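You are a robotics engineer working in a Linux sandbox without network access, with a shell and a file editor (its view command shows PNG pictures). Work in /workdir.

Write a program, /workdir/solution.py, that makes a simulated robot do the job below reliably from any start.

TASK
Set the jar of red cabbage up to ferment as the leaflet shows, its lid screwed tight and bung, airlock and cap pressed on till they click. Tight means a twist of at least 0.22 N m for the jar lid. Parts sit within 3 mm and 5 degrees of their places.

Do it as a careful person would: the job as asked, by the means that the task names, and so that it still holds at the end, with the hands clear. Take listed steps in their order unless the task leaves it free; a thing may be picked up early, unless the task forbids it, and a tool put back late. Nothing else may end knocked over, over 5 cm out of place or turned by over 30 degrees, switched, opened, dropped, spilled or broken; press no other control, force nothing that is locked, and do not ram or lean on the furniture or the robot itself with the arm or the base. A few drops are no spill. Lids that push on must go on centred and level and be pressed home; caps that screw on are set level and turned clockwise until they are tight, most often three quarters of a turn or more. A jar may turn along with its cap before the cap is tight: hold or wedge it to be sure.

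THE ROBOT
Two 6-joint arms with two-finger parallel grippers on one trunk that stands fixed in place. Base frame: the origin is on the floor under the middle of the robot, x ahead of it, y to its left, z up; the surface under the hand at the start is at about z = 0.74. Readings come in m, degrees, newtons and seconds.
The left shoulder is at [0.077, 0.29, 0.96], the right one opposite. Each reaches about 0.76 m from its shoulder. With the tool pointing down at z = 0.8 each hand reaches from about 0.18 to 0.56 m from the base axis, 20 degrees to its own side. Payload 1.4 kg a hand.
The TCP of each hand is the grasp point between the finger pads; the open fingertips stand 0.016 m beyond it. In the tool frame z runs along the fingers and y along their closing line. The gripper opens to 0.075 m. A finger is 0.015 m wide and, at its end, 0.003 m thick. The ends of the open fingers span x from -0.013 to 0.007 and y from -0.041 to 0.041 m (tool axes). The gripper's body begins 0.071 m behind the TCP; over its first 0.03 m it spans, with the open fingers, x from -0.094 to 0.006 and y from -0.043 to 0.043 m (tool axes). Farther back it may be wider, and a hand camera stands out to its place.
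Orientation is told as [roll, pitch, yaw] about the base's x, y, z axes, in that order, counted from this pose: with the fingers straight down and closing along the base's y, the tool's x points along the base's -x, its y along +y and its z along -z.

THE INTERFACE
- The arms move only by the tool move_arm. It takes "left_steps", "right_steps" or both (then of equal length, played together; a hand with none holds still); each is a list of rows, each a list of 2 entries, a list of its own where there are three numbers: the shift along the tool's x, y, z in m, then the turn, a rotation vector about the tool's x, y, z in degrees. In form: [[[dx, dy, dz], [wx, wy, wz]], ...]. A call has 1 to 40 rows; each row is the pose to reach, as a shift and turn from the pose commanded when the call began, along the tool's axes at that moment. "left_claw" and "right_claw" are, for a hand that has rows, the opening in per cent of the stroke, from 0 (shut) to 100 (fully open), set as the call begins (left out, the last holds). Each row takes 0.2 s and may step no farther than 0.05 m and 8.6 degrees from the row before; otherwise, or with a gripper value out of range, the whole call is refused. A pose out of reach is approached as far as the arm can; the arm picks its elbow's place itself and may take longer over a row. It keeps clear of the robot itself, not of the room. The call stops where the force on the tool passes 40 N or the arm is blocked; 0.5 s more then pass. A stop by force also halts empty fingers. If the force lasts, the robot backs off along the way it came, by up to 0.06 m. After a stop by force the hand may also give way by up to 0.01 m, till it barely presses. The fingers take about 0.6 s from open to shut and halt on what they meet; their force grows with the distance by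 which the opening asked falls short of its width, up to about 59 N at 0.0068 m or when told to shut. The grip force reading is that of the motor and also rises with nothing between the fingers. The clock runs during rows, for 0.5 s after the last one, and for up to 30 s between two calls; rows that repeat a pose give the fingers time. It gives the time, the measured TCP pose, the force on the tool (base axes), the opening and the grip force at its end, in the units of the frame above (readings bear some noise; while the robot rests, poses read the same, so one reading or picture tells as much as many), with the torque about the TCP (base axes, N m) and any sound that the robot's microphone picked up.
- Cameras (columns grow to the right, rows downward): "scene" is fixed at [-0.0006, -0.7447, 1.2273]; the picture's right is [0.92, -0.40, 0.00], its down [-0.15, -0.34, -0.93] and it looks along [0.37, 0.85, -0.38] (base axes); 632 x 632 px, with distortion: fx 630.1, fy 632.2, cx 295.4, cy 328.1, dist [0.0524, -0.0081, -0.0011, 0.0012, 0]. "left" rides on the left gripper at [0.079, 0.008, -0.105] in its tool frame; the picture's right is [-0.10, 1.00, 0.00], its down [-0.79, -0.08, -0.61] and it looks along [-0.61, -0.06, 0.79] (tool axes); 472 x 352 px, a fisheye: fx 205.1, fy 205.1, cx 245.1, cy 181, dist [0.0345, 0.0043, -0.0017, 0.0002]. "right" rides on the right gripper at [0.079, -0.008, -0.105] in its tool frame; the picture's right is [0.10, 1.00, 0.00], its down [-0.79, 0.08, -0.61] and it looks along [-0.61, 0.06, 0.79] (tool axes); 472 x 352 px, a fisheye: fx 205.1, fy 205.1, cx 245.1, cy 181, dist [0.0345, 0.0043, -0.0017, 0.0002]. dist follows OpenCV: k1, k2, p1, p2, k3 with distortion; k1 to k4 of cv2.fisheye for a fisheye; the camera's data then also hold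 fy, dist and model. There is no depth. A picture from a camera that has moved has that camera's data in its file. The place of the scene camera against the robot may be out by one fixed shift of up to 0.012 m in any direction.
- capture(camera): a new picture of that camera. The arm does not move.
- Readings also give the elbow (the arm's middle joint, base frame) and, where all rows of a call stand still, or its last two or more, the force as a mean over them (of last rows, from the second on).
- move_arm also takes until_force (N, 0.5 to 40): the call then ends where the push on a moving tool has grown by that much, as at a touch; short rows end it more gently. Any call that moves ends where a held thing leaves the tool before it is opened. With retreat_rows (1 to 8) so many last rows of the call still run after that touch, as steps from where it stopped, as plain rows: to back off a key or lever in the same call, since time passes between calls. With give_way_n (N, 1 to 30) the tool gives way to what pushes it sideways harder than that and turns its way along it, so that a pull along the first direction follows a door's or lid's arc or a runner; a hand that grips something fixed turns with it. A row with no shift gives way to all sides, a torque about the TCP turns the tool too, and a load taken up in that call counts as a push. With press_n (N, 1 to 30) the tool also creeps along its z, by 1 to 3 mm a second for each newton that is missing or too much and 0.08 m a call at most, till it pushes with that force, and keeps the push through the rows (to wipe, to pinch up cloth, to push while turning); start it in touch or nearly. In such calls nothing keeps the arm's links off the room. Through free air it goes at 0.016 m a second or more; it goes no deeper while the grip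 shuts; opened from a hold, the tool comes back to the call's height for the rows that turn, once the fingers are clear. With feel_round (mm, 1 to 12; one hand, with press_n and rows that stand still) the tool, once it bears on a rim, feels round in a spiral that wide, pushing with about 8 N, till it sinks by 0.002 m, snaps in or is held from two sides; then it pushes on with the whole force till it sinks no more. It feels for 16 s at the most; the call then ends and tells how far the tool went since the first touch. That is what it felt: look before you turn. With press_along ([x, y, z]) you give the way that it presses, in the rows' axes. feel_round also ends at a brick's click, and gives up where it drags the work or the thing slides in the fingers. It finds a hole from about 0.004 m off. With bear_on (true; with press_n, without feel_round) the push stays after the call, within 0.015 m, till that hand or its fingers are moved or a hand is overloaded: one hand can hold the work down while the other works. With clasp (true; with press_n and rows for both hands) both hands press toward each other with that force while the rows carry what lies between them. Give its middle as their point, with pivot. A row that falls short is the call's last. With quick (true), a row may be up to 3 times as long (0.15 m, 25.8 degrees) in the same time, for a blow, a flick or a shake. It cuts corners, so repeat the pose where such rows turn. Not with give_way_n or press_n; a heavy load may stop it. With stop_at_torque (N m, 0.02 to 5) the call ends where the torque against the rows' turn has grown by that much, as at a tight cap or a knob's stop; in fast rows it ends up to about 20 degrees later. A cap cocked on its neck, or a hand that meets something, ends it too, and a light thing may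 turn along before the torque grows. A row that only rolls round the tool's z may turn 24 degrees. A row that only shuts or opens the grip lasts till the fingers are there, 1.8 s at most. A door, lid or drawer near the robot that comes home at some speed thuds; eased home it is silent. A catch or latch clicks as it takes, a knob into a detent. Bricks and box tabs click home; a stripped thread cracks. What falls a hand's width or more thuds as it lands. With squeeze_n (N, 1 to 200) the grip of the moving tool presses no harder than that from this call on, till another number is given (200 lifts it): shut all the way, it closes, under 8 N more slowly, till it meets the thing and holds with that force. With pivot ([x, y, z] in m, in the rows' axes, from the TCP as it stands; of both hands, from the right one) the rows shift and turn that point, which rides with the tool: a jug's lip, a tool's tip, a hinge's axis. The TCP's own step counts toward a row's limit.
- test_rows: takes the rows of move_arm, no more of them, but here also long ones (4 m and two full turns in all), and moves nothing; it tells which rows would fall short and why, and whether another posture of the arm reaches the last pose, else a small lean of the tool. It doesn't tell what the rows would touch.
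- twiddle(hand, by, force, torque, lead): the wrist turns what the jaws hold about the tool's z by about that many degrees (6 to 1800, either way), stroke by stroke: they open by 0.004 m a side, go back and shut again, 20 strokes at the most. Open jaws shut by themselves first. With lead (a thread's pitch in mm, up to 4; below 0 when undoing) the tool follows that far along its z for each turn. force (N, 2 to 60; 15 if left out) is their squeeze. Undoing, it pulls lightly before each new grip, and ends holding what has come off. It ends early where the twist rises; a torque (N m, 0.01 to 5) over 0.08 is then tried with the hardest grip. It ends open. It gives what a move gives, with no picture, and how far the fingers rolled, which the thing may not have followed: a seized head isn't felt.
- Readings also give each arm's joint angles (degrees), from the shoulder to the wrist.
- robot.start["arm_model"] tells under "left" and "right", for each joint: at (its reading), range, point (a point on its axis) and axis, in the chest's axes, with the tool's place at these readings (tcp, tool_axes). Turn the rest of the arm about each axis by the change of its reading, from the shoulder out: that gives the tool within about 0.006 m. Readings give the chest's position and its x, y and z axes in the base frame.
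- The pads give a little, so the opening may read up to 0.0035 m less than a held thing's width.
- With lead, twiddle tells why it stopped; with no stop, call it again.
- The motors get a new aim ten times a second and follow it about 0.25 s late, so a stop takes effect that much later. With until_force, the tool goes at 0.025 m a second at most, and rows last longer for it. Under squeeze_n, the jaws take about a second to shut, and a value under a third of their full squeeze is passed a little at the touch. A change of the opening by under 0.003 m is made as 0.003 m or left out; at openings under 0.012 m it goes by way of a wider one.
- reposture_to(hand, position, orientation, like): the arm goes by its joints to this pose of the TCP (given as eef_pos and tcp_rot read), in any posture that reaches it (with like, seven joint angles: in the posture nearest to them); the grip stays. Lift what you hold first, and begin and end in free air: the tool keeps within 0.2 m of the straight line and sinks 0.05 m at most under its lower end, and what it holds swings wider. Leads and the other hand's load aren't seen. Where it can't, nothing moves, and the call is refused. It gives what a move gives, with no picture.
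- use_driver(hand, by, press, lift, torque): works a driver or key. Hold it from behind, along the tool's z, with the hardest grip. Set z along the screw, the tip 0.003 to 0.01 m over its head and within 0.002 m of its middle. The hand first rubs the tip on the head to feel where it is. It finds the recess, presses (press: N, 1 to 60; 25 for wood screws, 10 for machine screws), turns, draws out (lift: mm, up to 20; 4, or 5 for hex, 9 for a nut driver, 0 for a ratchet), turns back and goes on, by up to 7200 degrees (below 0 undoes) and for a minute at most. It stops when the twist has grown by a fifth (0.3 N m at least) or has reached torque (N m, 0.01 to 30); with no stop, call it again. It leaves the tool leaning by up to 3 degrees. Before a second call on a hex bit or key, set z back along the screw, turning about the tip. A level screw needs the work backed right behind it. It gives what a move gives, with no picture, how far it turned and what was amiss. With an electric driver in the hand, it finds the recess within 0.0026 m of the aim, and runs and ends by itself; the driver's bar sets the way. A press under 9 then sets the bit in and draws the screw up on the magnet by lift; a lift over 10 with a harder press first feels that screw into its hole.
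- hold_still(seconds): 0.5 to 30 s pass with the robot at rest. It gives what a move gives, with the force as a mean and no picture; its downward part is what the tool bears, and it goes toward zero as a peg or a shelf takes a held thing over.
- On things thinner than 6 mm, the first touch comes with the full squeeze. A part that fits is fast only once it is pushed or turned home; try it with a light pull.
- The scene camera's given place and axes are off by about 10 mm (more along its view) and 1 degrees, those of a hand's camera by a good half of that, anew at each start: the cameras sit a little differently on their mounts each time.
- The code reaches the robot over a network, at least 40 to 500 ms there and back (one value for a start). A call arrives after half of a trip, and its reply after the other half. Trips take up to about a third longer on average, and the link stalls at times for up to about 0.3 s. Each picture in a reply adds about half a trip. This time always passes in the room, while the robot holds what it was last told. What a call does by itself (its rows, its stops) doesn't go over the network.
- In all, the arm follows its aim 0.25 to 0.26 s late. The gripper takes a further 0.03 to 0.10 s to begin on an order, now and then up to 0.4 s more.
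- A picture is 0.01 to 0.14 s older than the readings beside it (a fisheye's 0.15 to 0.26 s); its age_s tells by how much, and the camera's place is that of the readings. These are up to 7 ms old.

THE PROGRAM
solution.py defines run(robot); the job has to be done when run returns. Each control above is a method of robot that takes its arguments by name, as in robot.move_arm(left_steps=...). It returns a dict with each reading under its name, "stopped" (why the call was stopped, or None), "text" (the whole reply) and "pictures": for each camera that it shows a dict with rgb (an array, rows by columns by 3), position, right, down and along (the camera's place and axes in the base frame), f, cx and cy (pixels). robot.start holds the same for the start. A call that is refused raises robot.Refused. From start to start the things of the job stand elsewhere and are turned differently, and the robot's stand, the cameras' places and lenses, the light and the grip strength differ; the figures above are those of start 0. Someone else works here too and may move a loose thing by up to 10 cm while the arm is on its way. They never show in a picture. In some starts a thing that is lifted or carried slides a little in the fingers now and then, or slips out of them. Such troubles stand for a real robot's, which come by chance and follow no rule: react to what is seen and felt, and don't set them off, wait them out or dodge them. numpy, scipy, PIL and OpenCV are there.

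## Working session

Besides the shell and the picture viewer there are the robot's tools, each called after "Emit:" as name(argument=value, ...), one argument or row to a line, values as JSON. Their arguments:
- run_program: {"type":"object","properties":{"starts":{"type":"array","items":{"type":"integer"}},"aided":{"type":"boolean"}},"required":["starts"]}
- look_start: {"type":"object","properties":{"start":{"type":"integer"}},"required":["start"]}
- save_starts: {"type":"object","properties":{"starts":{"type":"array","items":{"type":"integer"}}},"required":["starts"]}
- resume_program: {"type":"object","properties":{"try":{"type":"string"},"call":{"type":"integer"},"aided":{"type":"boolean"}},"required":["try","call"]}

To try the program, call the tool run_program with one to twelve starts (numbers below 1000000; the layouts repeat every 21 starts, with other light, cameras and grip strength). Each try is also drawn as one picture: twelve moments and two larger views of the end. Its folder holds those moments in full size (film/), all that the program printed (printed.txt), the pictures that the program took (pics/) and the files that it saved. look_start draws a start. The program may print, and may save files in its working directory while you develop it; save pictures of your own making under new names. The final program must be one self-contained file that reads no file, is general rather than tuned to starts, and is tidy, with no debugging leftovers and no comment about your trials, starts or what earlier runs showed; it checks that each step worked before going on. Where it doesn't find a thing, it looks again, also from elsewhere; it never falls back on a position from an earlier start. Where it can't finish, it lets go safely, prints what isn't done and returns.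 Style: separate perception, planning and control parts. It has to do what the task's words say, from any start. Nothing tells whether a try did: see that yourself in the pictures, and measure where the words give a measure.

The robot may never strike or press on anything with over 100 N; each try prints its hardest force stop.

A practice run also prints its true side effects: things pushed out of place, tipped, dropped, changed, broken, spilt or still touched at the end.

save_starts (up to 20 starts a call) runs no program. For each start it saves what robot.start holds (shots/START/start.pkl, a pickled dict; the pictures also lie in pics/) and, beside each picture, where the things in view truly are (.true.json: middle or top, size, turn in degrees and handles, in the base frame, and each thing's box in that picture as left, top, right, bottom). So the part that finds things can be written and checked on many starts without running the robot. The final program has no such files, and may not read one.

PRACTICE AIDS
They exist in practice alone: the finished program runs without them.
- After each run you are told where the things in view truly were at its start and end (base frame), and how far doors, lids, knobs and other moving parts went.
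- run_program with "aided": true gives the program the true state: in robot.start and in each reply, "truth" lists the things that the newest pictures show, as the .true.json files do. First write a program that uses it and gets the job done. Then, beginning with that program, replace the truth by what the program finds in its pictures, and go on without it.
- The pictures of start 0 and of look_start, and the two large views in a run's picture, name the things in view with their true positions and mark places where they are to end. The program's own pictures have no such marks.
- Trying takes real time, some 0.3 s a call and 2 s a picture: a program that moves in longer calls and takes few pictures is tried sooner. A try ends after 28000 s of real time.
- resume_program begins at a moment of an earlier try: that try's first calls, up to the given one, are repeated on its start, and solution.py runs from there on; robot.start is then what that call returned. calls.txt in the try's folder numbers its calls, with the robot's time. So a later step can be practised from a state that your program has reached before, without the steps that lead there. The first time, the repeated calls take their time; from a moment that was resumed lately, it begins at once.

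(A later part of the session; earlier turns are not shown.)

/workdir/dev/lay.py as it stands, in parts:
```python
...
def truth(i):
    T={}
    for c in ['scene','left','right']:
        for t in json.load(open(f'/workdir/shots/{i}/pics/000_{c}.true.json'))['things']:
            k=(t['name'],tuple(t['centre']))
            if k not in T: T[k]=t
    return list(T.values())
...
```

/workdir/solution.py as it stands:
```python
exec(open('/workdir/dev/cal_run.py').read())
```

```bash
cd /workdir && cat src/20_vision.py src/25_world.py
```

```text
# =============================================================================
# Perception: pictures, outlines and the map
# =============================================================================

# Hue (degrees), its tolerance and the range of saturation, with the table's colour taken as white.
COLOURS = {
    "jar": (182, 30, 0.12, 9), "cabbage": (-42, 38, 0.08, 9), "grid": (-100, 28, 0.03, 0.125),
    "weight": (-110, 13, 0.19, 9), "lid": (182, 25, 0.17, 9), "bung": (53, 10, 0.38, 9),
    "airlock": (-120, 28, 0.07, 0.26), "float": (80, 12, 0.28, 9), "cap": (26, 14, 0.33, 9),
    "stand": (62, 14, 0.11, 0.33), "paper": (-100, 40, 0.03, 0.13),
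}

Edges = namedtuple("Edges", "points pixels normals share")


class View:
    """One picture with its lens, split into colour channels."""

    def __init__(self, picture):
        self.rgb = picture["rgb"]
        self.focal = np.array([picture["f"], picture.get("fy", picture["f"])])
        self.centre = np.array([picture["cx"], picture["cy"]])
        self.dist = np.array(picture.get("dist", np.zeros(5)))
        self.fisheye = picture.get("model") == "fisheye"
        axes = np.array([picture["right"], picture["down"], picture["along"]]).T
        self.given_pose = pose(Rotation.from_matrix(axes).as_matrix(), picture["position"])
        self.pose = self.given_pose

    def balance(self, white):
        colour = (self.rgb / white).astype(np.float32)
        r, g, b = np.moveaxis(colour, 2, 0)
        warm, yellow = (r - g) / 2, (r + g - 2 * b) * 0.2887
        self.linear = colour ** 2.2
        self.light = (r + g + b) / 3
        self.saturation = np.hypot(warm, yellow) / (self.light + 0.02)
        self.hue = np.degrees(np.arctan2(yellow, warm))
        self.robot = (self.light < 0.33) & (self.saturation < 0.2)
        self.table = (self.saturation < 0.04) & (self.light > 0.55)
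        self.masks = {}

    def table_colour(self):
        """Median colour of the bright pixels where the table should be; None if little shows."""
        x, y = np.meshgrid(np.arange(0.25, 0.65, 0.01), np.arange(-0.4, 0.5, 0.01))
        pixels = self.project(np.c_[x.ravel(), y.ravel(), np.full(x.size, TABLE_Z)])
        colours = self.sample(self.rgb, pixels).astype(float)
        warm = (colours[:, 0] > 1.02 * colours[:, 2]) & (colours.min(1) > 0.68 * colours.max(1))
        colours = colours[warm & (colours[:, 2] > 75)]
        if len(colours) < 60:
            return None
        light = colours.sum(1)
        return np.median(colours[light > 0.7 * np.percentile(light, 85)], 0)

    def mask(self, kind):
        if kind not in self.masks:
            hue, tolerance, low, high = COLOURS[kind]
            darkest = 0.7 if kind in ("grid", "paper") else 0.15
            self.masks[kind] = ((np.abs((self.hue - hue + 180) % 360 - 180) < tolerance)
                                & (self.saturation > low) & (self.saturation < high)
                                & (self.light > darkest))
        return self.masks[kind]

    def pixels_of(self, X):
        """Pixels of points given in the camera's axes."""
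        d = self.dist
        if self.fisheye:
            r = np.hypot(X[..., 0], X[..., 1]) + 1e-12
            t = np.arctan2(r, X[..., 2])
            scale = t * np.polyval([d[3], d[2], d[1], d[0], 1], t * t) / r
            flat = X[..., :2] * scale[..., None]
        else:
            x, y = np.moveaxis(X[..., :2] / np.maximum(X[..., 2:], 1e-3), -1, 0)
            r2 = np.minimum(x * x + y * y, 2)
            k = np.polyval([d[4], d[1], d[0], 1], r2)
            flat = np.stack([x * k + 2 * d[2] * x * y + d[3] * (r2 + 2 * x * x),
                             y * k + d[2] * (r2 + 2 * y * y) + 2 * d[3] * x * y], -1)
        return flat * self.focal + self.centre

    def rays_of(self, pixels):
        """Unit rays in the camera's axes."""
        pixels = np.asarray(pixels, float)
        flat = (pixels - self.centre) / self.focal
        for _ in range(6):
            if self.fisheye:
                t = np.linalg.norm(flat, axis=-1, keepdims=True)
                rays = np.concatenate([unit(flat) * np.sin(t), np.cos(t)], -1)
            else:
                rays = unit(np.concatenate([flat, np.ones_like(flat[..., :1])], -1))
            flat = flat + 0.9 * (pixels - self.pixels_of(rays)) / self.focal
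        return rays

    def project(self, points):
        return self.pixels_of(carry(inverse(self.pose), points))

    def on_plane(self, pixels, z):
        rays = self.rays_of(pixels) @ self.pose[:3, :3].T
        reach = (z - self.pose[2, 3]) / np.minimum(rays[..., 2:], -1e-3)
        return self.pose[:3, 3] + rays * reach

    @staticmethod
    def sample(image, pixels):
        """Interpolated values of an image; zero outside it."""
        if image.dtype == bool:
            image = image.astype(np.float32)
        flat = np.clip(pixels.reshape(-1, 2), -9, 9999).astype(np.float32)
        padded = np.resize(flat, (-(-max(len(flat), 1) // 256), 256, 2))
        values = cv2.remap(image, padded, None, cv2.INTER_LINEAR)
        values = values.reshape(-1, *image.shape[2:])[:len(flat)]
        return values.reshape(*pixels.shape[:-1], *image.shape[2:])


def ray_depths(shape, origin, rays):
    """Distance along each ray to a stack of cylinders, in the stack's axes; infinite for a miss."""
    depth = np.full(len(rays), np.inf)
    a = rays[:, 0] ** 2 + rays[:, 1] ** 2 + 1e-12
    b = rays[:, :2] @ origin[:2]
    rise = np.where(np.abs(rays[:, 2]) < 1e-9, 1e-9, rays[:, 2])
    for radius, bottom, top in shape:
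        gap = b * b - a * (origin[:2] @ origin[:2] - radius ** 2)
        root = np.sqrt(np.maximum(gap, 0))
        ends = np.sort([(bottom - origin[2]) / rise, (top - origin[2]) / rise], 0)
        enter, leave = np.maximum((-b - root) / a, ends[0]), np.minimum((root - b) / a, ends[1])
        depth = np.minimum(depth, np.where((gap > 0) & (leave > np.maximum(enter, 0)), enter, np.inf))
    return depth


def rim_points(radius, z, count):
    a = np.arange(count) * 2 * np.pi / count
    points = np.c_[radius * np.cos(a), radius * np.sin(a), np.full(count, z)]
    return points, np.c_[-np.sin(a), np.cos(a), np.zeros(count)]


def outline(view, shape, T):
    """Points on the silhouette of a shape at pose T in the camera: own axes, pixels, outward normals."""
    eye = inverse(T)[:3, 3]
    distance, aside = np.linalg.norm(eye), np.hypot(eye[0], eye[1])
    density = view.focal[0] / distance / 1.5
    parts = []
    for radius, bottom, top in shape:
        count = int(np.clip(2 * np.pi * radius * density, 12, 140))
        parts += [rim_points(radius, z, count) for z in (bottom, top)]
        if aside > radius:
            count = int(np.clip((top - bottom) * density * aside / distance, 1, 40))
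            heights = bottom + (top - bottom) * (np.arange(count) + 0.5) / count
            for a in np.arctan2(eye[1], eye[0]) + np.array([-1, 1]) * np.arccos(radius / aside):
                points = np.outer(heights, UP) + radius * np.array([np.cos(a), np.sin(a), 0])
                parts.append((points, np.tile(UP, (count, 1))))
    points, tangents = (np.vstack(column) for column in zip(*parts))
    pixels = view.pixels_of(carry(T, points))
    normals = unit(view.pixels_of(carry(T, points + 1e-4 * tangents)) - pixels) @ [[0, -1], [1, 0]]
    beside = view.rays_of(np.vstack([pixels + 0.3 * normals, pixels - 0.3 * normals])) @ T[:3, :3]
    ahead, behind = np.isfinite(ray_depths(shape, eye, beside)).reshape(2, -1)
    normals[ahead] *= -1
    keep = ahead != behind
    return points[keep], pixels[keep], normals[keep]


def search_lines(pixels, normals, reach):
    offsets = np.arange(-reach - 3, reach + 3.01, 0.5)
    return offsets, pixels[:, None] + normals[:, None] * offsets[:, None]


def steepest_rise(offsets, profiles, inside, outside, least):
    """Offset of the best rising step between an inside and an outside in each profile, and if it has one."""
    slope = np.zeros_like(profiles)
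    slope[:, 2:-2] = profiles[:, 4:] + profiles[:, 3:-1] - profiles[:, 1:-3] - profiles[:, :-4]
    valid = np.zeros(profiles.shape, bool)
    valid[:, 6:-6] = inside[:, :-12] & outside[:, 12:] & outside[:, 10:-2]
    valid[:, 1:-1] &= (slope[:, 1:-1] >= slope[:, 2:]) & (slope[:, 1:-1] >= slope[:, :-2])
    best = np.argmax(slope * valid * (1 - 0.5 * np.abs(offsets) / offsets[-1]), 1).clip(3, len(offsets) - 4)
    rows, near = np.arange(len(profiles)), np.arange(-3, 4)
    peak = slope[rows[:, None], best[:, None] + near]
    peak = np.maximum(peak - 0.6 * peak[:, 3:4], 0)
    offset = offsets[best] + 0.5 * (peak @ near) / (peak.sum(1) + 1e-9)
    return offset, valid[rows, best] & (slope[rows, best] > least)


def find_edges(view, kind, T, reach, others=()):
    """Measured silhouette of a thing expected at pose T in the camera; others may hide parts of it."""
    points, pixels, normals = outline(view, SHAPES[kind], T)
    shown = view.sample(view.light, pixels + 3 * normals) > 0.05
    X = carry(T, points)
    for shape, other in others:
        back = inverse(other)
        rays = view.rays_of(pixels[shown] + normals[shown]) @ other[:3, :3]
        shown[shown] = ray_depths(shape, back[:3, 3], rays) > np.linalg.norm(X[shown], axis=1) - 2 * MM
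    total = len(points)
    points, pixels, normals = points[shown], pixels[shown], normals[shown]
    offsets, lines = search_lines(pixels, normals, reach)
    own = view.sample(view.mask(kind), lines) > 0.5
    if own.sum() < 20:
        return None
    colours = view.sample(view.linear, lines)
    if kind == "grid":
        profiles = -0.6 * colours[..., 2]
    elif kind == "airlock":
        profiles = 2 * (colours[..., 0] - colours[..., 2])
    else:
        deep = own[:, :-4] & own[:, 4:]
        tint = unit(np.median(unit(colours[:, :-4][deep] if deep.any() else colours[own]), 0))
        profiles = np.linalg.norm(colours - (colours @ tint)[..., None] * tint, axis=2)
    clear = ~own & (view.sample(view.robot, lines) < 0.3) & (view.sample(view.light, lines) > 0.1)
    offset, found = steepest_rise(offsets, profiles, own, clear, 0.08)
    if found.sum() < 8:
        return None
    return Edges(points[found], (pixels + normals * offset[:, None])[found], normals[found],
                 found.sum() / total)


def edge_misfit(view, edges, T):
    return ((view.pixels_of(carry(T, edges.points)) - edges.pixels) * edges.normals).sum(1)


def edge_information(view, edges, T, tolerance, slack=0.15):
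    """Normal equations of the edges for a nudge of the pose T, in the camera's axes.

    The outline as a whole may be shifted or swollen by about slack pixels.
    """
    X = carry(T, edges.points)
    misfit = edge_misfit(view, edges, T)
    moved = view.pixels_of(X[None] + 1e-6 * np.eye(3)[:, None]) - view.pixels_of(X)
    gradient = (moved * edges.normals).sum(2).T / 1e-6
    J = np.c_[gradient, np.cross(X - T[:3, 3], gradient), edges.normals, np.ones(len(X))]
    weights = 1 / (1 + (misfit / tolerance) ** 2) ** 2 / max(tolerance, 0.6) ** 2
    H, g = J.T * weights @ J, J.T * weights @ misfit
    gain = np.linalg.solve(H[6:, 6:] + np.eye(3) / slack ** 2, H[6:, :6]).T
    return H[:6, :6] - gain @ H[6:, :6], g[:6] - gain @ g[6:]


def finger_outline(opening):
    """The outer and inner edge of each finger as the hand's camera sees them, with the side that is free."""
    z_outer, z_inner = np.linspace(13, -44, 40), np.linspace(16, -20, 20)
    thickness = np.interp(-z_outer, np.arange(-16, 49, 8), [2.4, 3.6, 5, 6.2, 8.1, 11.6, 14.8, 18, 21.2])
    flare = np.interp(-z_inner, np.arange(-16, 25, 10), [-5.3, -14.9, -22.4, -28.5, -37.3])
    half = opening / 2 / MM
    for side in (-1, 1):
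        yield np.c_[7 + 0.0091 * (16 - z_outer), side * (half + thickness), z_outer] * MM, side
        x, z = np.r_[np.linspace(3, -5.3, 6)[:-1], flare], np.r_[np.full(5, 16), z_inner]
        yield np.c_[x, np.full(25, side * (half + 0.4)), z] * MM, -side


def calibrate_mount(views, opening, given):
    """True pose of a hand's camera in the tool, from where its pictures show the fingers."""
    tool, total = inverse(given), np.zeros(6)
    prior = np.diag(1 / np.repeat([5 * MM, 0.35 * DEG], 3) ** 2)
    for reach in (16, 12, 8, 5, 3, 2, 2):
        sightings = []
        for view in views:
            parts = []
            for points, side in finger_outline(opening):
                pixels = view.pixels_of(carry(tool, points))
                normals = unit(np.gradient(pixels, axis=0)) @ [[0, -1], [1, 0]]
                normals *= np.sign(normals[:, :1]) * side
                offsets, lines = search_lines(pixels, normals, reach)
                light = view.sample(view.linear, lines).mean(2)
                offset, found = steepest_rise(offsets, light, light < 0.09, light > 0.15, 0.05)
                parts.append((points[found], (pixels + normals * offset[:, None])[found], normals[found]))
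            sightings.append((view, Edges(*(np.vstack(column) for column in zip(*parts)), 1.0)))
        for _ in range(3):
            H, g = prior.copy(), prior @ total
            for view, edges in sightings:
                information, pull = edge_information(view, edges, tool, reach / 2.5)
                H, g = H + information, g + pull
            total = total - np.linalg.solve(H, g)
            tool = nudged(inverse(given), total)
    return inverse(tool)


def silhouette(view, kind, T):
    """Filled outline of a thing at the base pose T, as a mask of the picture."""
    image = np.zeros(view.light.shape, np.uint8)
    for radius, bottom, top in SHAPES[kind]:
        points = np.vstack([rim_points(radius, z, 20)[0] for z in (bottom, top)])
        pixels = np.clip(view.project(carry(T, points)), -999, 1999)
        cv2.fillConvexPoly(image, cv2.convexHull((pixels * 8).astype(np.int32)), 1, shift=3)
    return image > 0


Blob = namedtuple("Blob", "pixel place size region")


def find_blobs(view, kind, smallest=0.5, largest=1.4):
    """Patches of a thing's colour that lie on the table and have about its size."""
    mask = view.mask(kind).astype(np.uint8)
    if kind in ("grid", "airlock", "cabbage"):
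        mask = cv2.morphologyEx(mask, cv2.MORPH_CLOSE, np.ones((3, 3), np.uint8))
    if kind in ("grid", "airlock", "stand"):
        mask = cv2.morphologyEx(mask, cv2.MORPH_OPEN, np.ones((3, 3), np.uint8))
    blobs = []
    for contour in cv2.findContours(mask, cv2.RETR_EXTERNAL, cv2.CHAIN_APPROX_NONE)[0]:
        moments = cv2.moments(contour)
        if moments["m00"] < 15:
            continue
        pixel = np.array([moments["m10"], moments["m01"]]) / moments["m00"]
        place = view.on_plane(pixel, TABLE_Z + blob_height(kind))
        if not (0.05 < place[0] < 0.95 and abs(place[1]) < 0.75):
            continue
        region = cv2.drawContours(np.zeros_like(mask), [contour], 0, 1, -1)
        poses = [lying(kind, place, a) for a in (0, 1.6)] if kind == "airlock" else [standing(place)]
        size = region.sum() / max(np.mean([silhouette(view, kind, T).sum() for T in poses]), 1)
        if not smallest < size < largest:
            continue
        near, far = (cv2.dilate(region, np.ones((n, n), np.uint8)) > 0 for n in (7, 11))
        if view.table[far & ~near].mean() > (0.25 if kind == "cabbage" else 0.4):
            blobs.append(Blob(pixel, place, size, region > 0))
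    return blobs


def blob_height(kind):
    """Height over the table of the point that the middle of a thing's patch shows."""
    return {"airlock": 0.017, "grid": 0.004, "cabbage": 0.055}.get(kind, height_of(kind) / 2)


# An arm's errors: joint offsets, give under its own weight, shift of its base, nudge of its tool.
ARM_ERROR_MEAN = np.r_[np.zeros(6), np.array([0.04, 0.1, 0.4, 0.8]) * DEG, np.zeros(10)]
ARM_ERROR_SPREAD = np.r_[np.array([0.6, 1, 2, 3, 1, 2.5]) * DEG, np.array([0.06, 0.3, 0.5, 0.7]) * DEG,
                         np.array([15, 4, 5]) * MM, 5 * MM, [0.7 * MM] * 3, [0.3 * DEG] * 3]
PLAY_SPREAD = np.repeat([0.7 * MM, 0.15 * DEG], 3)
SCENE_SPREAD = np.repeat([12 * MM, 1 * DEG], 3)


def erred_tool(side, q, errors):
    """True tool pose of an arm with these errors whose joints read q."""
    true_q = q + errors[:6] + np.r_[0, errors[6:10], 0] * gravity_torques(side, q)
    T = forward(side, true_q) @ nudged(np.eye(4), errors[14:])
    return shifted(T, errors[10:13] + errors[13] * np.array([np.cos(q[0]), np.sin(q[0]), 0]))


def spread(across, height, tilt_degrees, yaw_degrees=0.01):
    """Standard deviations of a pose, from millimetres and degrees."""
    return np.r_[np.array([across, across, height]) * MM,
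                 np.array([tilt_degrees, tilt_degrees, yaw_degrees]) * DEG]


class Thing:
    """A thing of the job. Its pose is in the base frame, or in the tool of the hand that holds it."""

    def __init__(self, kind, T):
        self.kind, self.pose, self.holder = kind, T, None
        self.inside_jar = False


class Moment:
    """Pictures taken while both arms stood still at the joint readings q."""

    def __init__(self, q, views):
        self.q, self.views = q, views
        self.seen = {}


class World:
    """Estimates of the things' poses and of the robot's own errors, with one joint covariance."""

    def __init__(self):
        self.errors = {side: ARM_ERROR_MEAN.copy() for side in SIDES}
        self.play = {side: np.zeros(6) for side in SIDES}
        self.mounts, self.things, self.slots = {}, {}, {}
        self.scene_error = np.zeros(6)
        self.covariance = np.zeros((0, 0))
        self.leaflet, self.free_table = None, None
        for side in SIDES:
            self._reset_slot(side, ARM_ERROR_SPREAD)
        self._reset_slot("scene", SCENE_SPREAD)

    def _reset_slot(self, name, deviations):
        if name not in self.slots:
            self.slots[name] = np.arange(len(deviations)) + len(self.covariance)
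            self.covariance = np.pad(self.covariance, (0, len(deviations)))
        slot = self.slots[name]
        self.covariance[slot, :] = self.covariance[:, slot] = 0
        self.covariance[slot, slot] = deviations ** 2

    def put(self, name, T, deviations, holder=None):
        """Forget what was known about a thing's pose and start from T."""
        thing = self.things.setdefault(name, Thing(name.split()[0], T))
        thing.pose, thing.holder = T, holder
        self._reset_slot(name, deviations)

    def loosen(self, name, deviations):
        slot = self.slots[name]
        self.covariance[slot, slot] += deviations ** 2

    def doubt(self, name):
        return np.sqrt(np.diag(self.covariance)[self.slots[name]])

    def tool(self, side, q):
        return nudged(erred_tool(side, q, self.errors[side]), self.play[side])

    def joints_for(self, side, T):
        """Joint readings at which the tool is truly at T; None if there are none."""
        aim = T
        for _ in range(5):
            q = solve_joints(side, aim)
            if q is None:
                return None
            aim = nudged(aim, twist_between(self.tool(side, q), T))
        return solve_joints(side, aim)

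    def pose_of(self, name, q):
        thing = self.things[name]
        return thing.pose if thing.holder is None else self.tool(thing.holder, q[thing.holder]) @ thing.pose

    def aim_views(self, moment):
        """Give each picture of a moment the pose that the present estimates say it has."""
        for camera, view in moment.views.items():
            if camera == "scene":
                view.pose = nudged(view.given_pose, self.scene_error)
            else:
                view.pose = self.tool(camera, moment.q[camera]) @ self.mounts[camera]

    def absorb(self, moments, measure, reaches, keep=True):
        """Fit the estimates to what measure(moment, camera, poses, reach) finds in the pictures.

        measure returns {name: function of the thing's pose in the camera giving normal equations}.
        The pictures are measured anew for each reach. With keep false the covariance stays as it was.
        """
        size = len(self.covariance)
        prior = np.zeros((size + 12 * len(moments),) * 2)
        scale = np.sqrt(np.diag(self.covariance))
        prior[:size, :size] = np.linalg.inv(self.covariance / np.outer(scale, scale)) / np.outer(scale, scale)
        prior[size:, size:] = np.diag(np.tile(PLAY_SPREAD, 2 * len(moments)) ** -2.0)
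        before = (dict(self.errors), self.scene_error, {n: t.pose for n, t in self.things.items()})
        plays = size + np.arange(12 * len(moments)).reshape(-1, 2, 6)
        x = np.zeros(len(prior))
        for reach in reaches:
            slopes = [{side: self._tool_slopes(side, m.q[side]) for side in SIDES} for m in moments]
            terms = {}
            for _ in range(3):
                H, g = prior.copy(), prior @ x
                for i, moment in enumerate(moments):
                    self.play = dict(zip(SIDES, x[plays[i]]))
                    self.aim_views(moment)
                    tools = {side: self.tool(side, moment.q[side]) for side in SIDES}
                    poses = {name: thing.pose if thing.holder is None else tools[thing.holder] @ thing.pose
                             for name, thing in self.things.items()}
                    for camera, view in moment.views.items():
                        local = {name: inverse(view.pose) @ T for name, T in poses.items()}
                        if (i, camera) not in terms:
                            terms[i, camera] = measure(moment, camera, local, reach)
                        for name, equations in terms[i, camera].items():
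                            A = self._pose_slopes(name, poses[name], camera, view, tools, slopes[i], plays[i], len(x))
                            information, pull = equations(local[name])
                            H += A.T @ information @ A
                            g += A.T @ pull
                x = x - np.linalg.solve(H, g)
                self._apply(before, x)
        for i, moment in enumerate(moments):
            self.play = dict(zip(SIDES, x[plays[i]]))
            self.aim_views(moment)
        if keep:
            scale = np.sqrt(np.diag(H))
            self.covariance = (np.linalg.inv(H / np.outer(scale, scale)) / np.outer(scale, scale))[:size, :size]

    def _apply(self, before, x):
        errors, scene_error, poses = before
        self.errors = {side: errors[side] + x[self.slots[side]] for side in SIDES}
        self.scene_error = scene_error + x[self.slots["scene"]]
        for name, thing in self.things.items():
            thing.pose = nudged(poses[name], x[self.slots[name]])

    def _tool_slopes(self, side, q):
        """How the true tool pose is nudged by each of the arm's errors."""
        tool, points, axes = arm_chain(side, q + self.errors[side][:6])
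        joints = np.c_[np.cross(axes, tool[:3, 3] - points), axes].T
        give = (joints * gravity_torques(side, q))[:, 1:5]
        radial = np.r_[np.cos(q[0]), np.sin(q[0]), np.zeros(4)]
        return np.c_[joints, give, np.eye(6)[:, :3], radial, np.kron(np.eye(2), tool[:3, :3])]

    def _pose_slopes(self, name, T, camera, view, tools, slopes, plays, size):
        """How a thing's pose in a camera is nudged by each unknown."""
        def lever(origin):
            return np.block([[np.eye(3), -skew(T[:3, 3] - origin)], [np.zeros((3, 3)), np.eye(3)]])

        A = np.zeros((6, size))
        holder = self.things[name].holder
        A[:, self.slots[name]] = np.kron(np.eye(2), tools[holder][:3, :3] if holder else np.eye(3))
        for side, sign in ((holder, 1), (camera, -1)):
            if side == "scene":
                A[:, self.slots[side]] = -lever(view.pose[:3, 3])
            elif side is not None:
                A[:, self.slots[side]] += sign * lever(tools[side][:3, 3]) @ slopes[side]
                A[:, plays[SIDES.index(side)]] += sign * lever(tools[side][:3, 3])
        return np.kron(np.eye(2), view.pose[:3, :3].T) @ A

    def observe(self, moments, reaches=(5, 3, 2), skip=()):
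        """Refine everything from the outlines in the pictures; moment.seen tells what each showed."""
        def measure(moment, camera, local, reach):
            view, terms = moment.views[camera], {}
            for name, T in local.items():
                moment.seen.pop((camera, name), None)
                for kind in () if name in skip else self._visible_kinds(name):
                    edges = find_edges(view, kind, T, reach, self._screens(name, kind, local))
                    if edges is None or edges.share < 0.15:
                        continue
                    moment.seen.setdefault((camera, name), []).append((kind, edges))
                if (camera, name) in moment.seen:
                    terms[name] = outline_equations(view, moment.seen[camera, name], reach)
            return terms

        self.absorb(moments, measure, reaches)

    def _visible_kinds(self, name):
        kind = self.things[name].kind
        return {"jar": ("jar", "cabbage"), "stand": ()}.get(kind, (kind,))

    def _screens(self, name, kind, local):
        """Shapes and poses of the opaque things that may hide a thing from the camera."""
        middle = middle_of(kind, local[name])
        for other, T in local.items():
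            other_kind = self.things[other].kind.replace("jar", "cabbage")
            if other_kind == "airlock" or (other == name and kind != "jar"):
                continue
            centre = middle_of(other_kind, T)
            apart = 0.08 / np.linalg.norm(centre) + 0.08 / np.linalg.norm(middle)
            if angle_between(centre, middle) < apart:
                yield SHAPES[other_kind], T


def outline_equations(view, sightings, reach):
    def equations(T):
        parts = [edge_information(view, edges, T, reach / 2.5, EDGE_SLACK.get(kind, 0.15))
                 for kind, edges in sightings]
        return sum(part[0] for part in parts), sum(part[1] for part in parts)
    return equations


EDGE_SLACK = {"cabbage": 0.4, "airlock": 0.5, "grid": 0.25, "jar": 0.25}


def blob_equations(view, name, pixel, tolerance):
    """Normal equations that draw the middle of a thing to a pixel."""
    kind = blob_kind(name)
    edges = Edges(np.tile(UP * blob_height(kind), (2, 1)), np.tile(pixel, (2, 1)), np.eye(2), 1.0)
    return lambda T: edge_information(view, edges, T, tolerance)


def blob_kind(name):
    return "cabbage" if name == "jar" else name.split()[0]
```

```bash
cd /workdir && cat src/28_survey.py dev/build.py dev/cal_run.py dev/t_survey.py
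```

```text
PARTS = ("grid", "weight 1", "weight 2", "lid", "bung", "airlock", "float", "cap")
MAP_STEP = 0.01
MAP_X, MAP_Y = np.meshgrid(np.arange(0.0, 1.1, MAP_STEP), np.arange(-0.8, 0.8, MAP_STEP), indexing="ij")
LEAFLET_WIDTH, LEAFLET_HEIGHT, LEAFLET_LEAN = 0.42, 0.265, 0.53


def best_places(sightings, count, radius):
    """The places on the table that most pictures agree on, from one list of blobs for each picture."""
    places = np.array([blob.place[:2] for blobs in sightings for blob in blobs]).reshape(-1, 2)
    votes = np.array([np.exp(-np.log(blob.size / 0.9) ** 2 / 0.15) for blobs in sightings for blob in blobs])
    found = []
    while len(found) < count and len(places):
        closeness = np.exp(-((places[:, None] - places) ** 2).sum(2) / radius ** 2) * votes
        best = closeness[np.argmax(closeness.sum(1))]
        if best.sum() < 1.2:
            break
        found.append(best @ places / best.sum())
        keep = np.linalg.norm(places - found[-1], axis=1) > min(1.5 * radius, 0.07)
        places, votes = places[keep], votes[keep]
    return found


def build_map(world, moments):
    """Find the things on the table and calibrate the arms with them. Returns the names not found."""
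    views = [view for moment in moments for view in moment.views.values()]
    names = ("jar", "stand") + PARTS
    for radius, tolerances in ((0.05, (25, 10, 4)), (0.02, (6, 3))):
        for moment in moments:
            world.aim_views(moment)
        blobs = {kind: {view: find_blobs(view, kind) for view in views} for kind in map(blob_kind, names)}
        world.things = {}
        for kind, sightings in blobs.items():
            group = [name for name in names if blob_kind(name) == kind]
            for name, place in zip(group, best_places(sightings.values(), len(group), radius)):
                world.put(name, standing(place), spread(50, 0.2, 0.1))

        def measure(moment, camera, local, tolerance):
            view, terms = moment.views[camera], {}
            for name, T in local.items():
                expected = view.pixels_of(carry(T, UP * blob_height(blob_kind(name))))
                pixels = [blob.pixel for blob in blobs[blob_kind(name)][view]]
                if pixels:
                    pixel = min(pixels, key=lambda p: np.linalg.norm(p - expected))
                    terms[name] = blob_equations(view, name, pixel, tolerance * view.focal[0] / 205)
            return terms

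        world.absorb(moments, measure, tolerances, keep=False)
    if "airlock" in world.things:
        T, _ = best_lying_pose(views, "airlock", world.things["airlock"].pose[:2, 3])
        world.put("airlock", T, spread(10, 0.3, 0.3, 15))
    world.observe(moments)
    world.leaflet = find_leaflet(views)
    world.free_table = table_map(views)
    return [name for name in names if name not in world.things]


def overlap(views, kind, T):
    """How well a thing at T covers the pixels of its colour around it: 0 to 1."""
    common = union = 0
    for view in views:
        shape = silhouette(view, kind, T)
        near = np.zeros(shape.shape, np.uint8)
        ball = middle_of(kind, T) + 1.2 * max(radius_of(kind), height_of(kind) / 2) * SPHERE
        cv2.fillConvexPoly(near, cv2.convexHull(np.clip(view.project(ball), -999, 1999).astype(np.int32)), 1)
        own = view.mask(kind) & (near > 0)
        if own.sum() > 0.2 * shape.sum():
            weight = 1 / view.focal[0]
            common += weight * (own & shape).sum()
            union += weight * (own | shape & ~view.robot).sum()
    return common / max(union, 1e-9)


SPHERE = unit(np.array([[x, y, z] for x in (-1, 0, 1) for y in (-1, 0, 1) for z in (-1, 0, 1)], float))


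def best_lying_pose(views, kind, place):
    """The lying pose whose outline best covers the patch around a place, and how well it does."""
    shape = SHAPES[kind]
    areas = [radius * (top - bottom) for radius, bottom, top in shape]
    off_middle = np.average([(bottom + top) / 2 for _, bottom, top in shape], weights=areas) - height_of(kind) / 2
    poses = [lying(kind, place - off_middle * np.array([np.cos(a), np.sin(a)]), a)
             for a in np.arange(0, 360, 12) * DEG]
    scores = [overlap(views, kind, T) for T in poses]
    return poses[int(np.argmax(scores))], max(scores)


def map_layer(view, image, z):
    return view.sample(image, view.project(np.dstack([MAP_X, MAP_Y, np.full(MAP_X.shape, z)])))


def table_map(views):
    """For each cell of the map, whether it is table top."""
    table = sum(map_layer(view, view.table, TABLE_Z) for view in views)
    other = sum(map_layer(view, ~view.table & ~view.robot, TABLE_Z) for view in views)
    return table > 0.5 * other + 0.5


def find_leaflet(views):
    """Pose of the middle of the leaflet's lower edge, with x pointing to its back; None if it isn't seen."""
    papers = [cv2.morphologyEx(view.mask("paper").astype(np.uint8), cv2.MORPH_OPEN, np.ones((3, 3))) > 0
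              for view in views]
    layers = {}
    for height in (-0.02, 0.015, 0.07, 0.13, 0.19, 0.245):
        votes = [map_layer(view, paper, TABLE_Z + height) - map_layer(view, view.table, TABLE_Z + height)
                 for view, paper in zip(views, papers)]
        layers[height] = (np.mean(votes, 0) * np.sign(height)).astype(np.float32)
    best = (0.0, None)
    along = np.linspace(-0.5, 0.5, 40) * (LEAFLET_WIDTH - 0.02)
    for yaw in np.arange(-90, 91, 3) * DEG:
        score = 0
        for height, layer in layers.items():
            face = np.c_[np.full(40, height * LEAFLET_LEAN), along] @ rot_z(yaw)[:2, :2].T
            kernel = np.zeros((61, 61), np.float32)
            np.add.at(kernel, tuple(np.round(face / MAP_STEP).astype(int).T + 30), 1 / 40)
            score = score + cv2.filter2D(layer, -1, kernel, borderType=cv2.BORDER_CONSTANT)
        cell = np.unravel_index(np.argmax(score), score.shape)
        if score[cell] > best[0]:
            best = (score[cell], pose(rot_z(yaw), (MAP_X[cell], MAP_Y[cell], TABLE_Z)))
    return best[1]


import glob,sys
def source(): return ''.join(open(f).read() for f in sorted(glob.glob('/workdir/src/*.py'))).rstrip()+'\n'
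if __name__=='__main__':
    s=source()
    open('/workdir/dev/sol.py','w').write(s)
    if len(sys.argv)>1 and sys.argv[1]=='final': open('/workdir/solution.py','w').write(s)
    elif len(sys.argv)>1: open('/workdir/solution.py','w').write(s+'\n\n'+open('/workdir/dev/harness.py').read()+''.join(open(f).read() for f in sys.argv[2:]))
import sys,pickle,numpy as np
sys.path.insert(0,'/workdir/dev')
from kin import *
class Mover:
    def __init__(s,robot): s.robot=robot;s.r=robot.start
    def go(s,side,T,claw=None,speed=0.04):
        T0=read_pose(s.r,side);q0=ik(T0,side);q1=ik(T,side)
        if q0 is None:q0=joints(s.r,side)
        n=int(max(2,np.ceil(np.abs(q1-q0).max()/np.radians(4.5)),np.ceil(np.linalg.norm(T[:3,3]-T0[:3,3])/speed)))
        n=min(n,38)
        rows=[]
        for k in list(range(1,n+1))+[n,n]:
            D=inv(T0)@fk(q0+(q1-q0)*k/n,side)
            rows.append([D[:3,3].tolist(),np.degrees(Rot.from_matrix(D[:3,:3]).as_rotvec()).tolist()])
        kw={side+'_steps':rows}
        if claw is not None: kw[side+'_claw']=claw
        s.r=s.robot.move_arm(**kw)
        if s.r['stopped']: print('STOP',s.r['stopped'])
        return s.r
def run(robot):
    m=Mover(robot);log=[]
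    rng=np.random.default_rng(1)
    def park(side):
        sg=1 if side=='left' else -1
        q=np.radians([sg*45,0,95,80,0,0]);m.go(side,fk(q,side))
    for side in SIDES:
        sg=1 if side=='left' else -1
        park(SIDES[sg==1])
        n=0
        while n<16:
            az=np.radians(sg*rng.uniform(-50,15));r=rng.uniform(0.25,0.5);z=rng.uniform(0.95,1.05)
            p=BASE[side]+[r*np.cos(az),r*np.sin(az),0];p[2]=z
            T=pose(hand_rot(az+np.radians(rng.uniform(-60,60)),np.radians(rng.uniform(-15,40))),p)
            q=ik(T,side)
            if not ok(q,0.06) or q[2]<0.5 or p[0]>0.52: continue
            try: r=m.go(side,T)
            except robot.Refused as e: print(e);continue
            c=robot.capture(camera=side);n+=1
            log.append(dict(side=side,T=T,r={k:v for k,v in r.items() if k not in('text',)},pic=c['pictures'][side],truth=c.get('truth')))
    pickle.dump((robot.start,log),open('log.pkl','wb'))
import sys,pickle,time
sys.path.insert(0,'/workdir/dev')
from sol import *
from lay import truth
import kin
np.set_printoptions(precision=1,suppress=True,linewidth=190)
NM={'pickle weight':'weight','jar lid':'lid','rubber bung':'bung','airlock float':'float','airlock cap':'cap','pickling jar':'jar','pressing grid':'grid','airlock':'airlock','airlock stand':'stand','leaflet':'leaflet'}
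def report(w,tr):
    A=[];B=[];N=[]
    for n,t in w.things.items():
        m=middle_of(t.kind,t.pose);c=[x for x in tr if NM[x['name']]==t.kind]
        if not c: continue
        c=min(c,key=lambda x:np.linalg.norm(np.array(x['centre'])[:2]-m[:2]));A.append(m[:2]);B.append(c['centre'][:2]);N.append(n)
        if n=='airlock': ay=(np.degrees(np.arctan2(t.pose[1,2],t.pose[0,2])),c['yaw'])
    A=np.array(A);B=np.array(B);k=np.array([n not in('stand','airlock') for n in N]);a=A[k].mean(0);b=B[k].mean(0);H=(A[k]-a).T@(B[k]-b);th=np.arctan2(H[0,1]-H[1,0],H[0,0]+H[1,1])
    E=((A-a)@rot_z(th)[:2,:2].T+b-B)*1000
    print(' gauge',(a-b)*1000,'%.2f'%np.degrees(th),' '.join(f'{n}{e}' for n,e in zip(N,E)),'ayaw %.0f'%((ay[0]-ay[1])%360))
if __name__=='__main__':
  for st in (0,9,15):
    s,log=pickle.load(open(f'runs/005_start{st}/log.pkl','rb'));t0=time.time()
    w=World();ms=[]
    for l in log[::2]:
        v=View(l['pic']);v.balance(v.table_colour());ms.append(Moment({sd:solve_joints(sd,kin.read_pose(l['r'],sd)) for sd in SIDES},{l['side']:v}))
    for sd in SIDES:
        w.mounts[sd]=calibrate_mount([m.views[sd] for m in ms if sd in m.views][:4],0.075,inverse(kin.read_pose(s,sd))@View(s['pictures'][sd]).given_pose)
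    print(st,build_map(w,ms),'%.1fs'%(time.time()-t0),w.leaflet[:2,3]*100,np.degrees(np.arctan2(w.leaflet[1,0],w.leaflet[0,0])));report(w,truth(st))
    for sd in SIDES: e=w.errors[sd];print('  ',e[:10]/DEG,e[10:17]/MM,e[17:]/DEG)
    res={}
    for m in ms:
        for (cam,n),L in m.seen.items():
            for k,e in L: res.setdefault(k,[]).append(edge_misfit(m.views[cam],e,inverse(m.views[cam].pose)@w.things[n].pose))
    print('  ',{k:'%d %.2f %.2f'%(len(v),np.median(np.concatenate(v)),np.median(np.abs(np.concatenate(v)))) for k,v in res.items()})
```

View /workdir/start0/pics/000_scene.png

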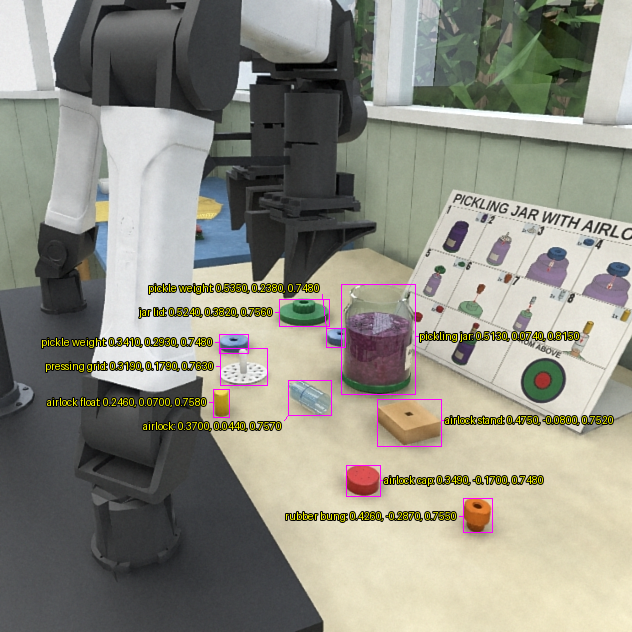

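View /workdir/start0/pics/000_left.png

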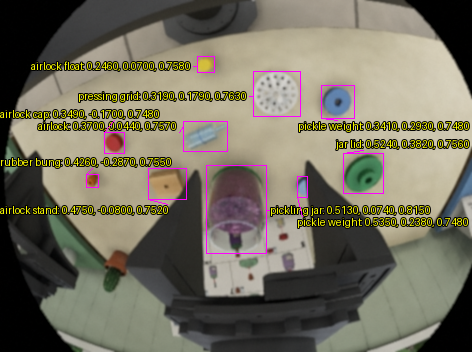

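```bash
cd /workdir && cat dev/lay.py dev/kin.py; python3 -c "
import sys; sys.path.insert(0,'dev')
from lay import truth
import json
for t in truth(0): print(json.dumps(t))
"; ls runs/005_start0 runs/005_start0/* | head -40; cat runs/005_start0/calls.txt | head -5
```

```text
import json,pickle
def truth(i):
    T={}
    for c in ['scene','left','right']:
        for t in json.load(open(f'/workdir/shots/{i}/pics/000_{c}.true.json'))['things']:
            k=(t['name'],tuple(t['centre']))
            if k not in T: T[k]=t
    return list(T.values())
if __name__=='__main__':
  for i in range(12,24):
    s=pickle.load(open(f'/workdir/shots/{i}/start.pkl','rb'))
    T=truth(i)
    def f(n): return ' '.join('(%.2f,%.2f)'%tuple(t['centre'][:2])+(' %.0f'%t['yaw'] if n.startswith('airlock') and n in('airlock','airlock stand') else '') for t in T if t['name']==n)
    print(i,'jar',f('pickling jar'),'grid',f('pressing grid'),'w',f('pickle weight'),'lid',f('jar lid'),'bung',f('rubber bung'),'air',f('airlock'),'st',f('airlock stand'),'fl',f('airlock float'),'cap',f('airlock cap'))
  for i in range(0,24):
    s=pickle.load(open(f'/workdir/shots/{i}/start.pkl','rb'))
    print(i,s['left_eef_pos'],s['right_eef_pos'],s['left_tcp_rot'],s['right_tcp_rot'], s['pictures']['scene']['position'], round(s['pictures']['scene']['f']),s['pictures']['left']['f'],s['pictures']['left']['rgb'].shape, set(t['foot_top_z'][0] for t in truth(i)))
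  print({t['name']:t['size'] for i in range(40) for t in truth(i)})
  print(set((t['name'],tuple(t['size'])) for i in range(40) for t in truth(i)))
import numpy as np
from scipy.spatial.transform import Rotation as Rot
SIDES=('left','right')
BASE={'left':np.array([0.06,0.3,0.96]),'right':np.array([0.06,-0.3,0.96])}
DOWN=np.diag([-1.,1.,-1.])
def rx(a): c,s=np.cos(a),np.sin(a); return np.array([[1,0,0],[0,c,-s],[0,s,c]])
def ry(a): c,s=np.cos(a),np.sin(a); return np.array([[c,0,s],[0,1,0],[-s,0,c]])
def rz(a): c,s=np.cos(a),np.sin(a); return np.array([[c,-s,0],[s,c,0],[0,0,1]])
def pose(R=np.eye(3),p=(0,0,0)):
    T=np.eye(4);T[:3,:3]=R;T[:3,3]=p;return T
def inv(T): return pose(T[:3,:3].T,-T[:3,:3].T@T[:3,3])
def hand_rot(yaw,tilt): return rz(yaw)@ry(-tilt)@DOWN
def joints(r,side):
    a=np.radians(np.array(r[side+'_joint angles']))[[0,1,3,4,5,6]]
    s=1 if side=='left' else -1
    return np.array([-s*a[0],a[1],a[2],a[3],s*(a[4]-np.pi/2),s*a[5]])
def read_pose(r,side):
    return pose(Rot.from_euler('xyz',r[side+'_tcp_rot'],degrees=True).as_matrix()@DOWN,r[side+'_eef_pos'])
def chain(q,side):
    R=rz(q[0]);P=[BASE[side]];A=[R[:,2]]
    p=BASE[side]+R@[0.02,0,0];P.append(p);A.append(R[:,1])
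    R=R@ry(q[1]);p=p+R@[0,0,0.264];P.append(p);A.append(R[:,1])
    R=R@ry(q[2]-np.pi/2);p=p+R@[0.245,0,0.06];P.append(p);A.append(R[:,1])
    R=R@ry(q[3]-np.pi/2);p=p+R@[0,0,-0.074];P.append(p);A.append(R[:,0])
    R=R@rx(q[4]);P.append(p);A.append(R[:,2])
    R=R@rz(q[5])
    return pose(R@DOWN,p+R@[-0.044,0,-0.1664]),np.array(P),np.array(A)
def fk(q,side): return chain(q,side)[0]
LO=np.radians([-148,-88,2,-88,-88,-118]);HI=np.radians([148,118,175,88,88,118])
def ik(T,side):
    R=T[:3,:3]@DOWN;w=T[:3,3]-R@[-0.044,0,-0.1664]-BASE[side]
    q1=np.arctan2(w[1],w[0]);M=rz(-q1)@R
    q5=np.arcsin(np.clip(-M[1,2],-1,1));p=np.arctan2(M[0,2],M[2,2]);q6=np.arctan2(M[1,0],M[1,1])
    x=np.hypot(w[0],w[1])-0.02+0.074*np.sin(p);z=w[2]+0.074*np.cos(p)
    a,b=0.264,np.hypot(0.245,0.06);c=(x*x+z*z-a*a-b*b)/(2*a*b)
    if abs(c)>1: return None
    e=np.arccos(c);q2=np.arctan2(x,z)-np.arctan2(b*np.sin(e),a+b*np.cos(e));q3=e+np.arctan2(0.06,0.245)
    return np.array([q1,q2,q3,p+np.pi-q2-q3,q5,q6])
def ok(q,m=0.0): return q is not None and np.all(q>LO+m) and np.all(q<HI-m)
{"name": "pickling jar", "centre": [0.513, 0.074, 0.815], "size": [0.113, 0.113, 0.15], "yaw": 56.0, "tilt": 0, "foot_top_z": [0.74, 0.89], "box": [341, 284, 415, 394]}
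{"name": "pressing grid", "centre": [0.319, 0.179, 0.763], "size": [0.08, 0.08, 0.046], "yaw": -15.0, "tilt": 0, "foot_top_z": [0.74, 0.786], "box": [220, 348, 267, 385]}
{"name": "pickle weight", "centre": [0.341, 0.293, 0.748], "size": [0.054, 0.054, 0.016], "yaw": 13.0, "tilt": 0, "foot_top_z": [0.74, 0.756], "box": [219, 334, 248, 353]}
{"name": "pickle weight", "centre": [0.535, 0.238, 0.748], "size": [0.054, 0.054, 0.016], "yaw": 48.0, "tilt": 0, "foot_top_z": [0.74, 0.756], "box": [326, 328, 345, 347]}
{"name": "airlock float", "centre": [0.246, 0.07, 0.758], "size": [0.022, 0.022, 0.036], "yaw": -41.0, "tilt": 0, "foot_top_z": [0.74, 0.776], "box": [213, 389, 229, 417]}
{"name": "jar lid", "centre": [0.524, 0.382, 0.756], "size": [0.104, 0.104, 0.033], "yaw": 165.0, "tilt": 0, "foot_top_z": [0.74, 0.773], "box": [279, 299, 329, 326]}
{"name": "rubber bung", "centre": [0.426, -0.287, 0.755], "size": [0.028, 0.028, 0.03], "yaw": -81.0, "tilt": 0, "foot_top_z": [0.74, 0.77], "box": [463, 498, 492, 532]}
{"name": "airlock", "centre": [0.37, 0.044, 0.757], "size": [0.034, 0.034, 0.08], "yaw": -75.0, "tilt": 90, "foot_top_z": [0.74, 0.774], "box": [288, 380, 331, 415]}
{"name": "airlock cap", "centre": [0.349, -0.17, 0.748], "size": [0.042, 0.042, 0.016], "yaw": -6.0, "tilt": 0, "foot_top_z": [0.74, 0.756], "box": [346, 465, 380, 496]}
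{"name": "airlock stand", "centre": [0.475, -0.08, 0.752], "size": [0.07, 0.06, 0.024], "yaw": -90.0, "tilt": 0, "foot_top_z": [0.74, 0.764], "box": [377, 399, 441, 446]}
runs/005_start0/calls.txt
runs/005_start0/film.png
runs/005_start0/log.pkl
runs/005_start0/printed.txt
runs/005_start0/solution.py

runs/005_start0:
calls.txt
film
film.png
log.pkl
pics
printed.txt
solution.py

runs/005_start0/film:
00_0s.png
01_14s.png
02_30s.png
03_36s.png
04_50s.png
05_62s.png
06_76s.png
07_91s.png
08_104s.png
09_111s.png
10_124s.png
11_130s.png

runs/005_start0/pics:
000_left.json
000_left.png
000_right.json
000_right.png
000_scene.json
000_scene.png
004_left.json
004_left.png
007_left.json
007_left.png
1 4.8 s move_arm
2 8.7 s move_arm
3 8.9 s capture
4 14.5 s move_arm
5 14.7 s capture
```

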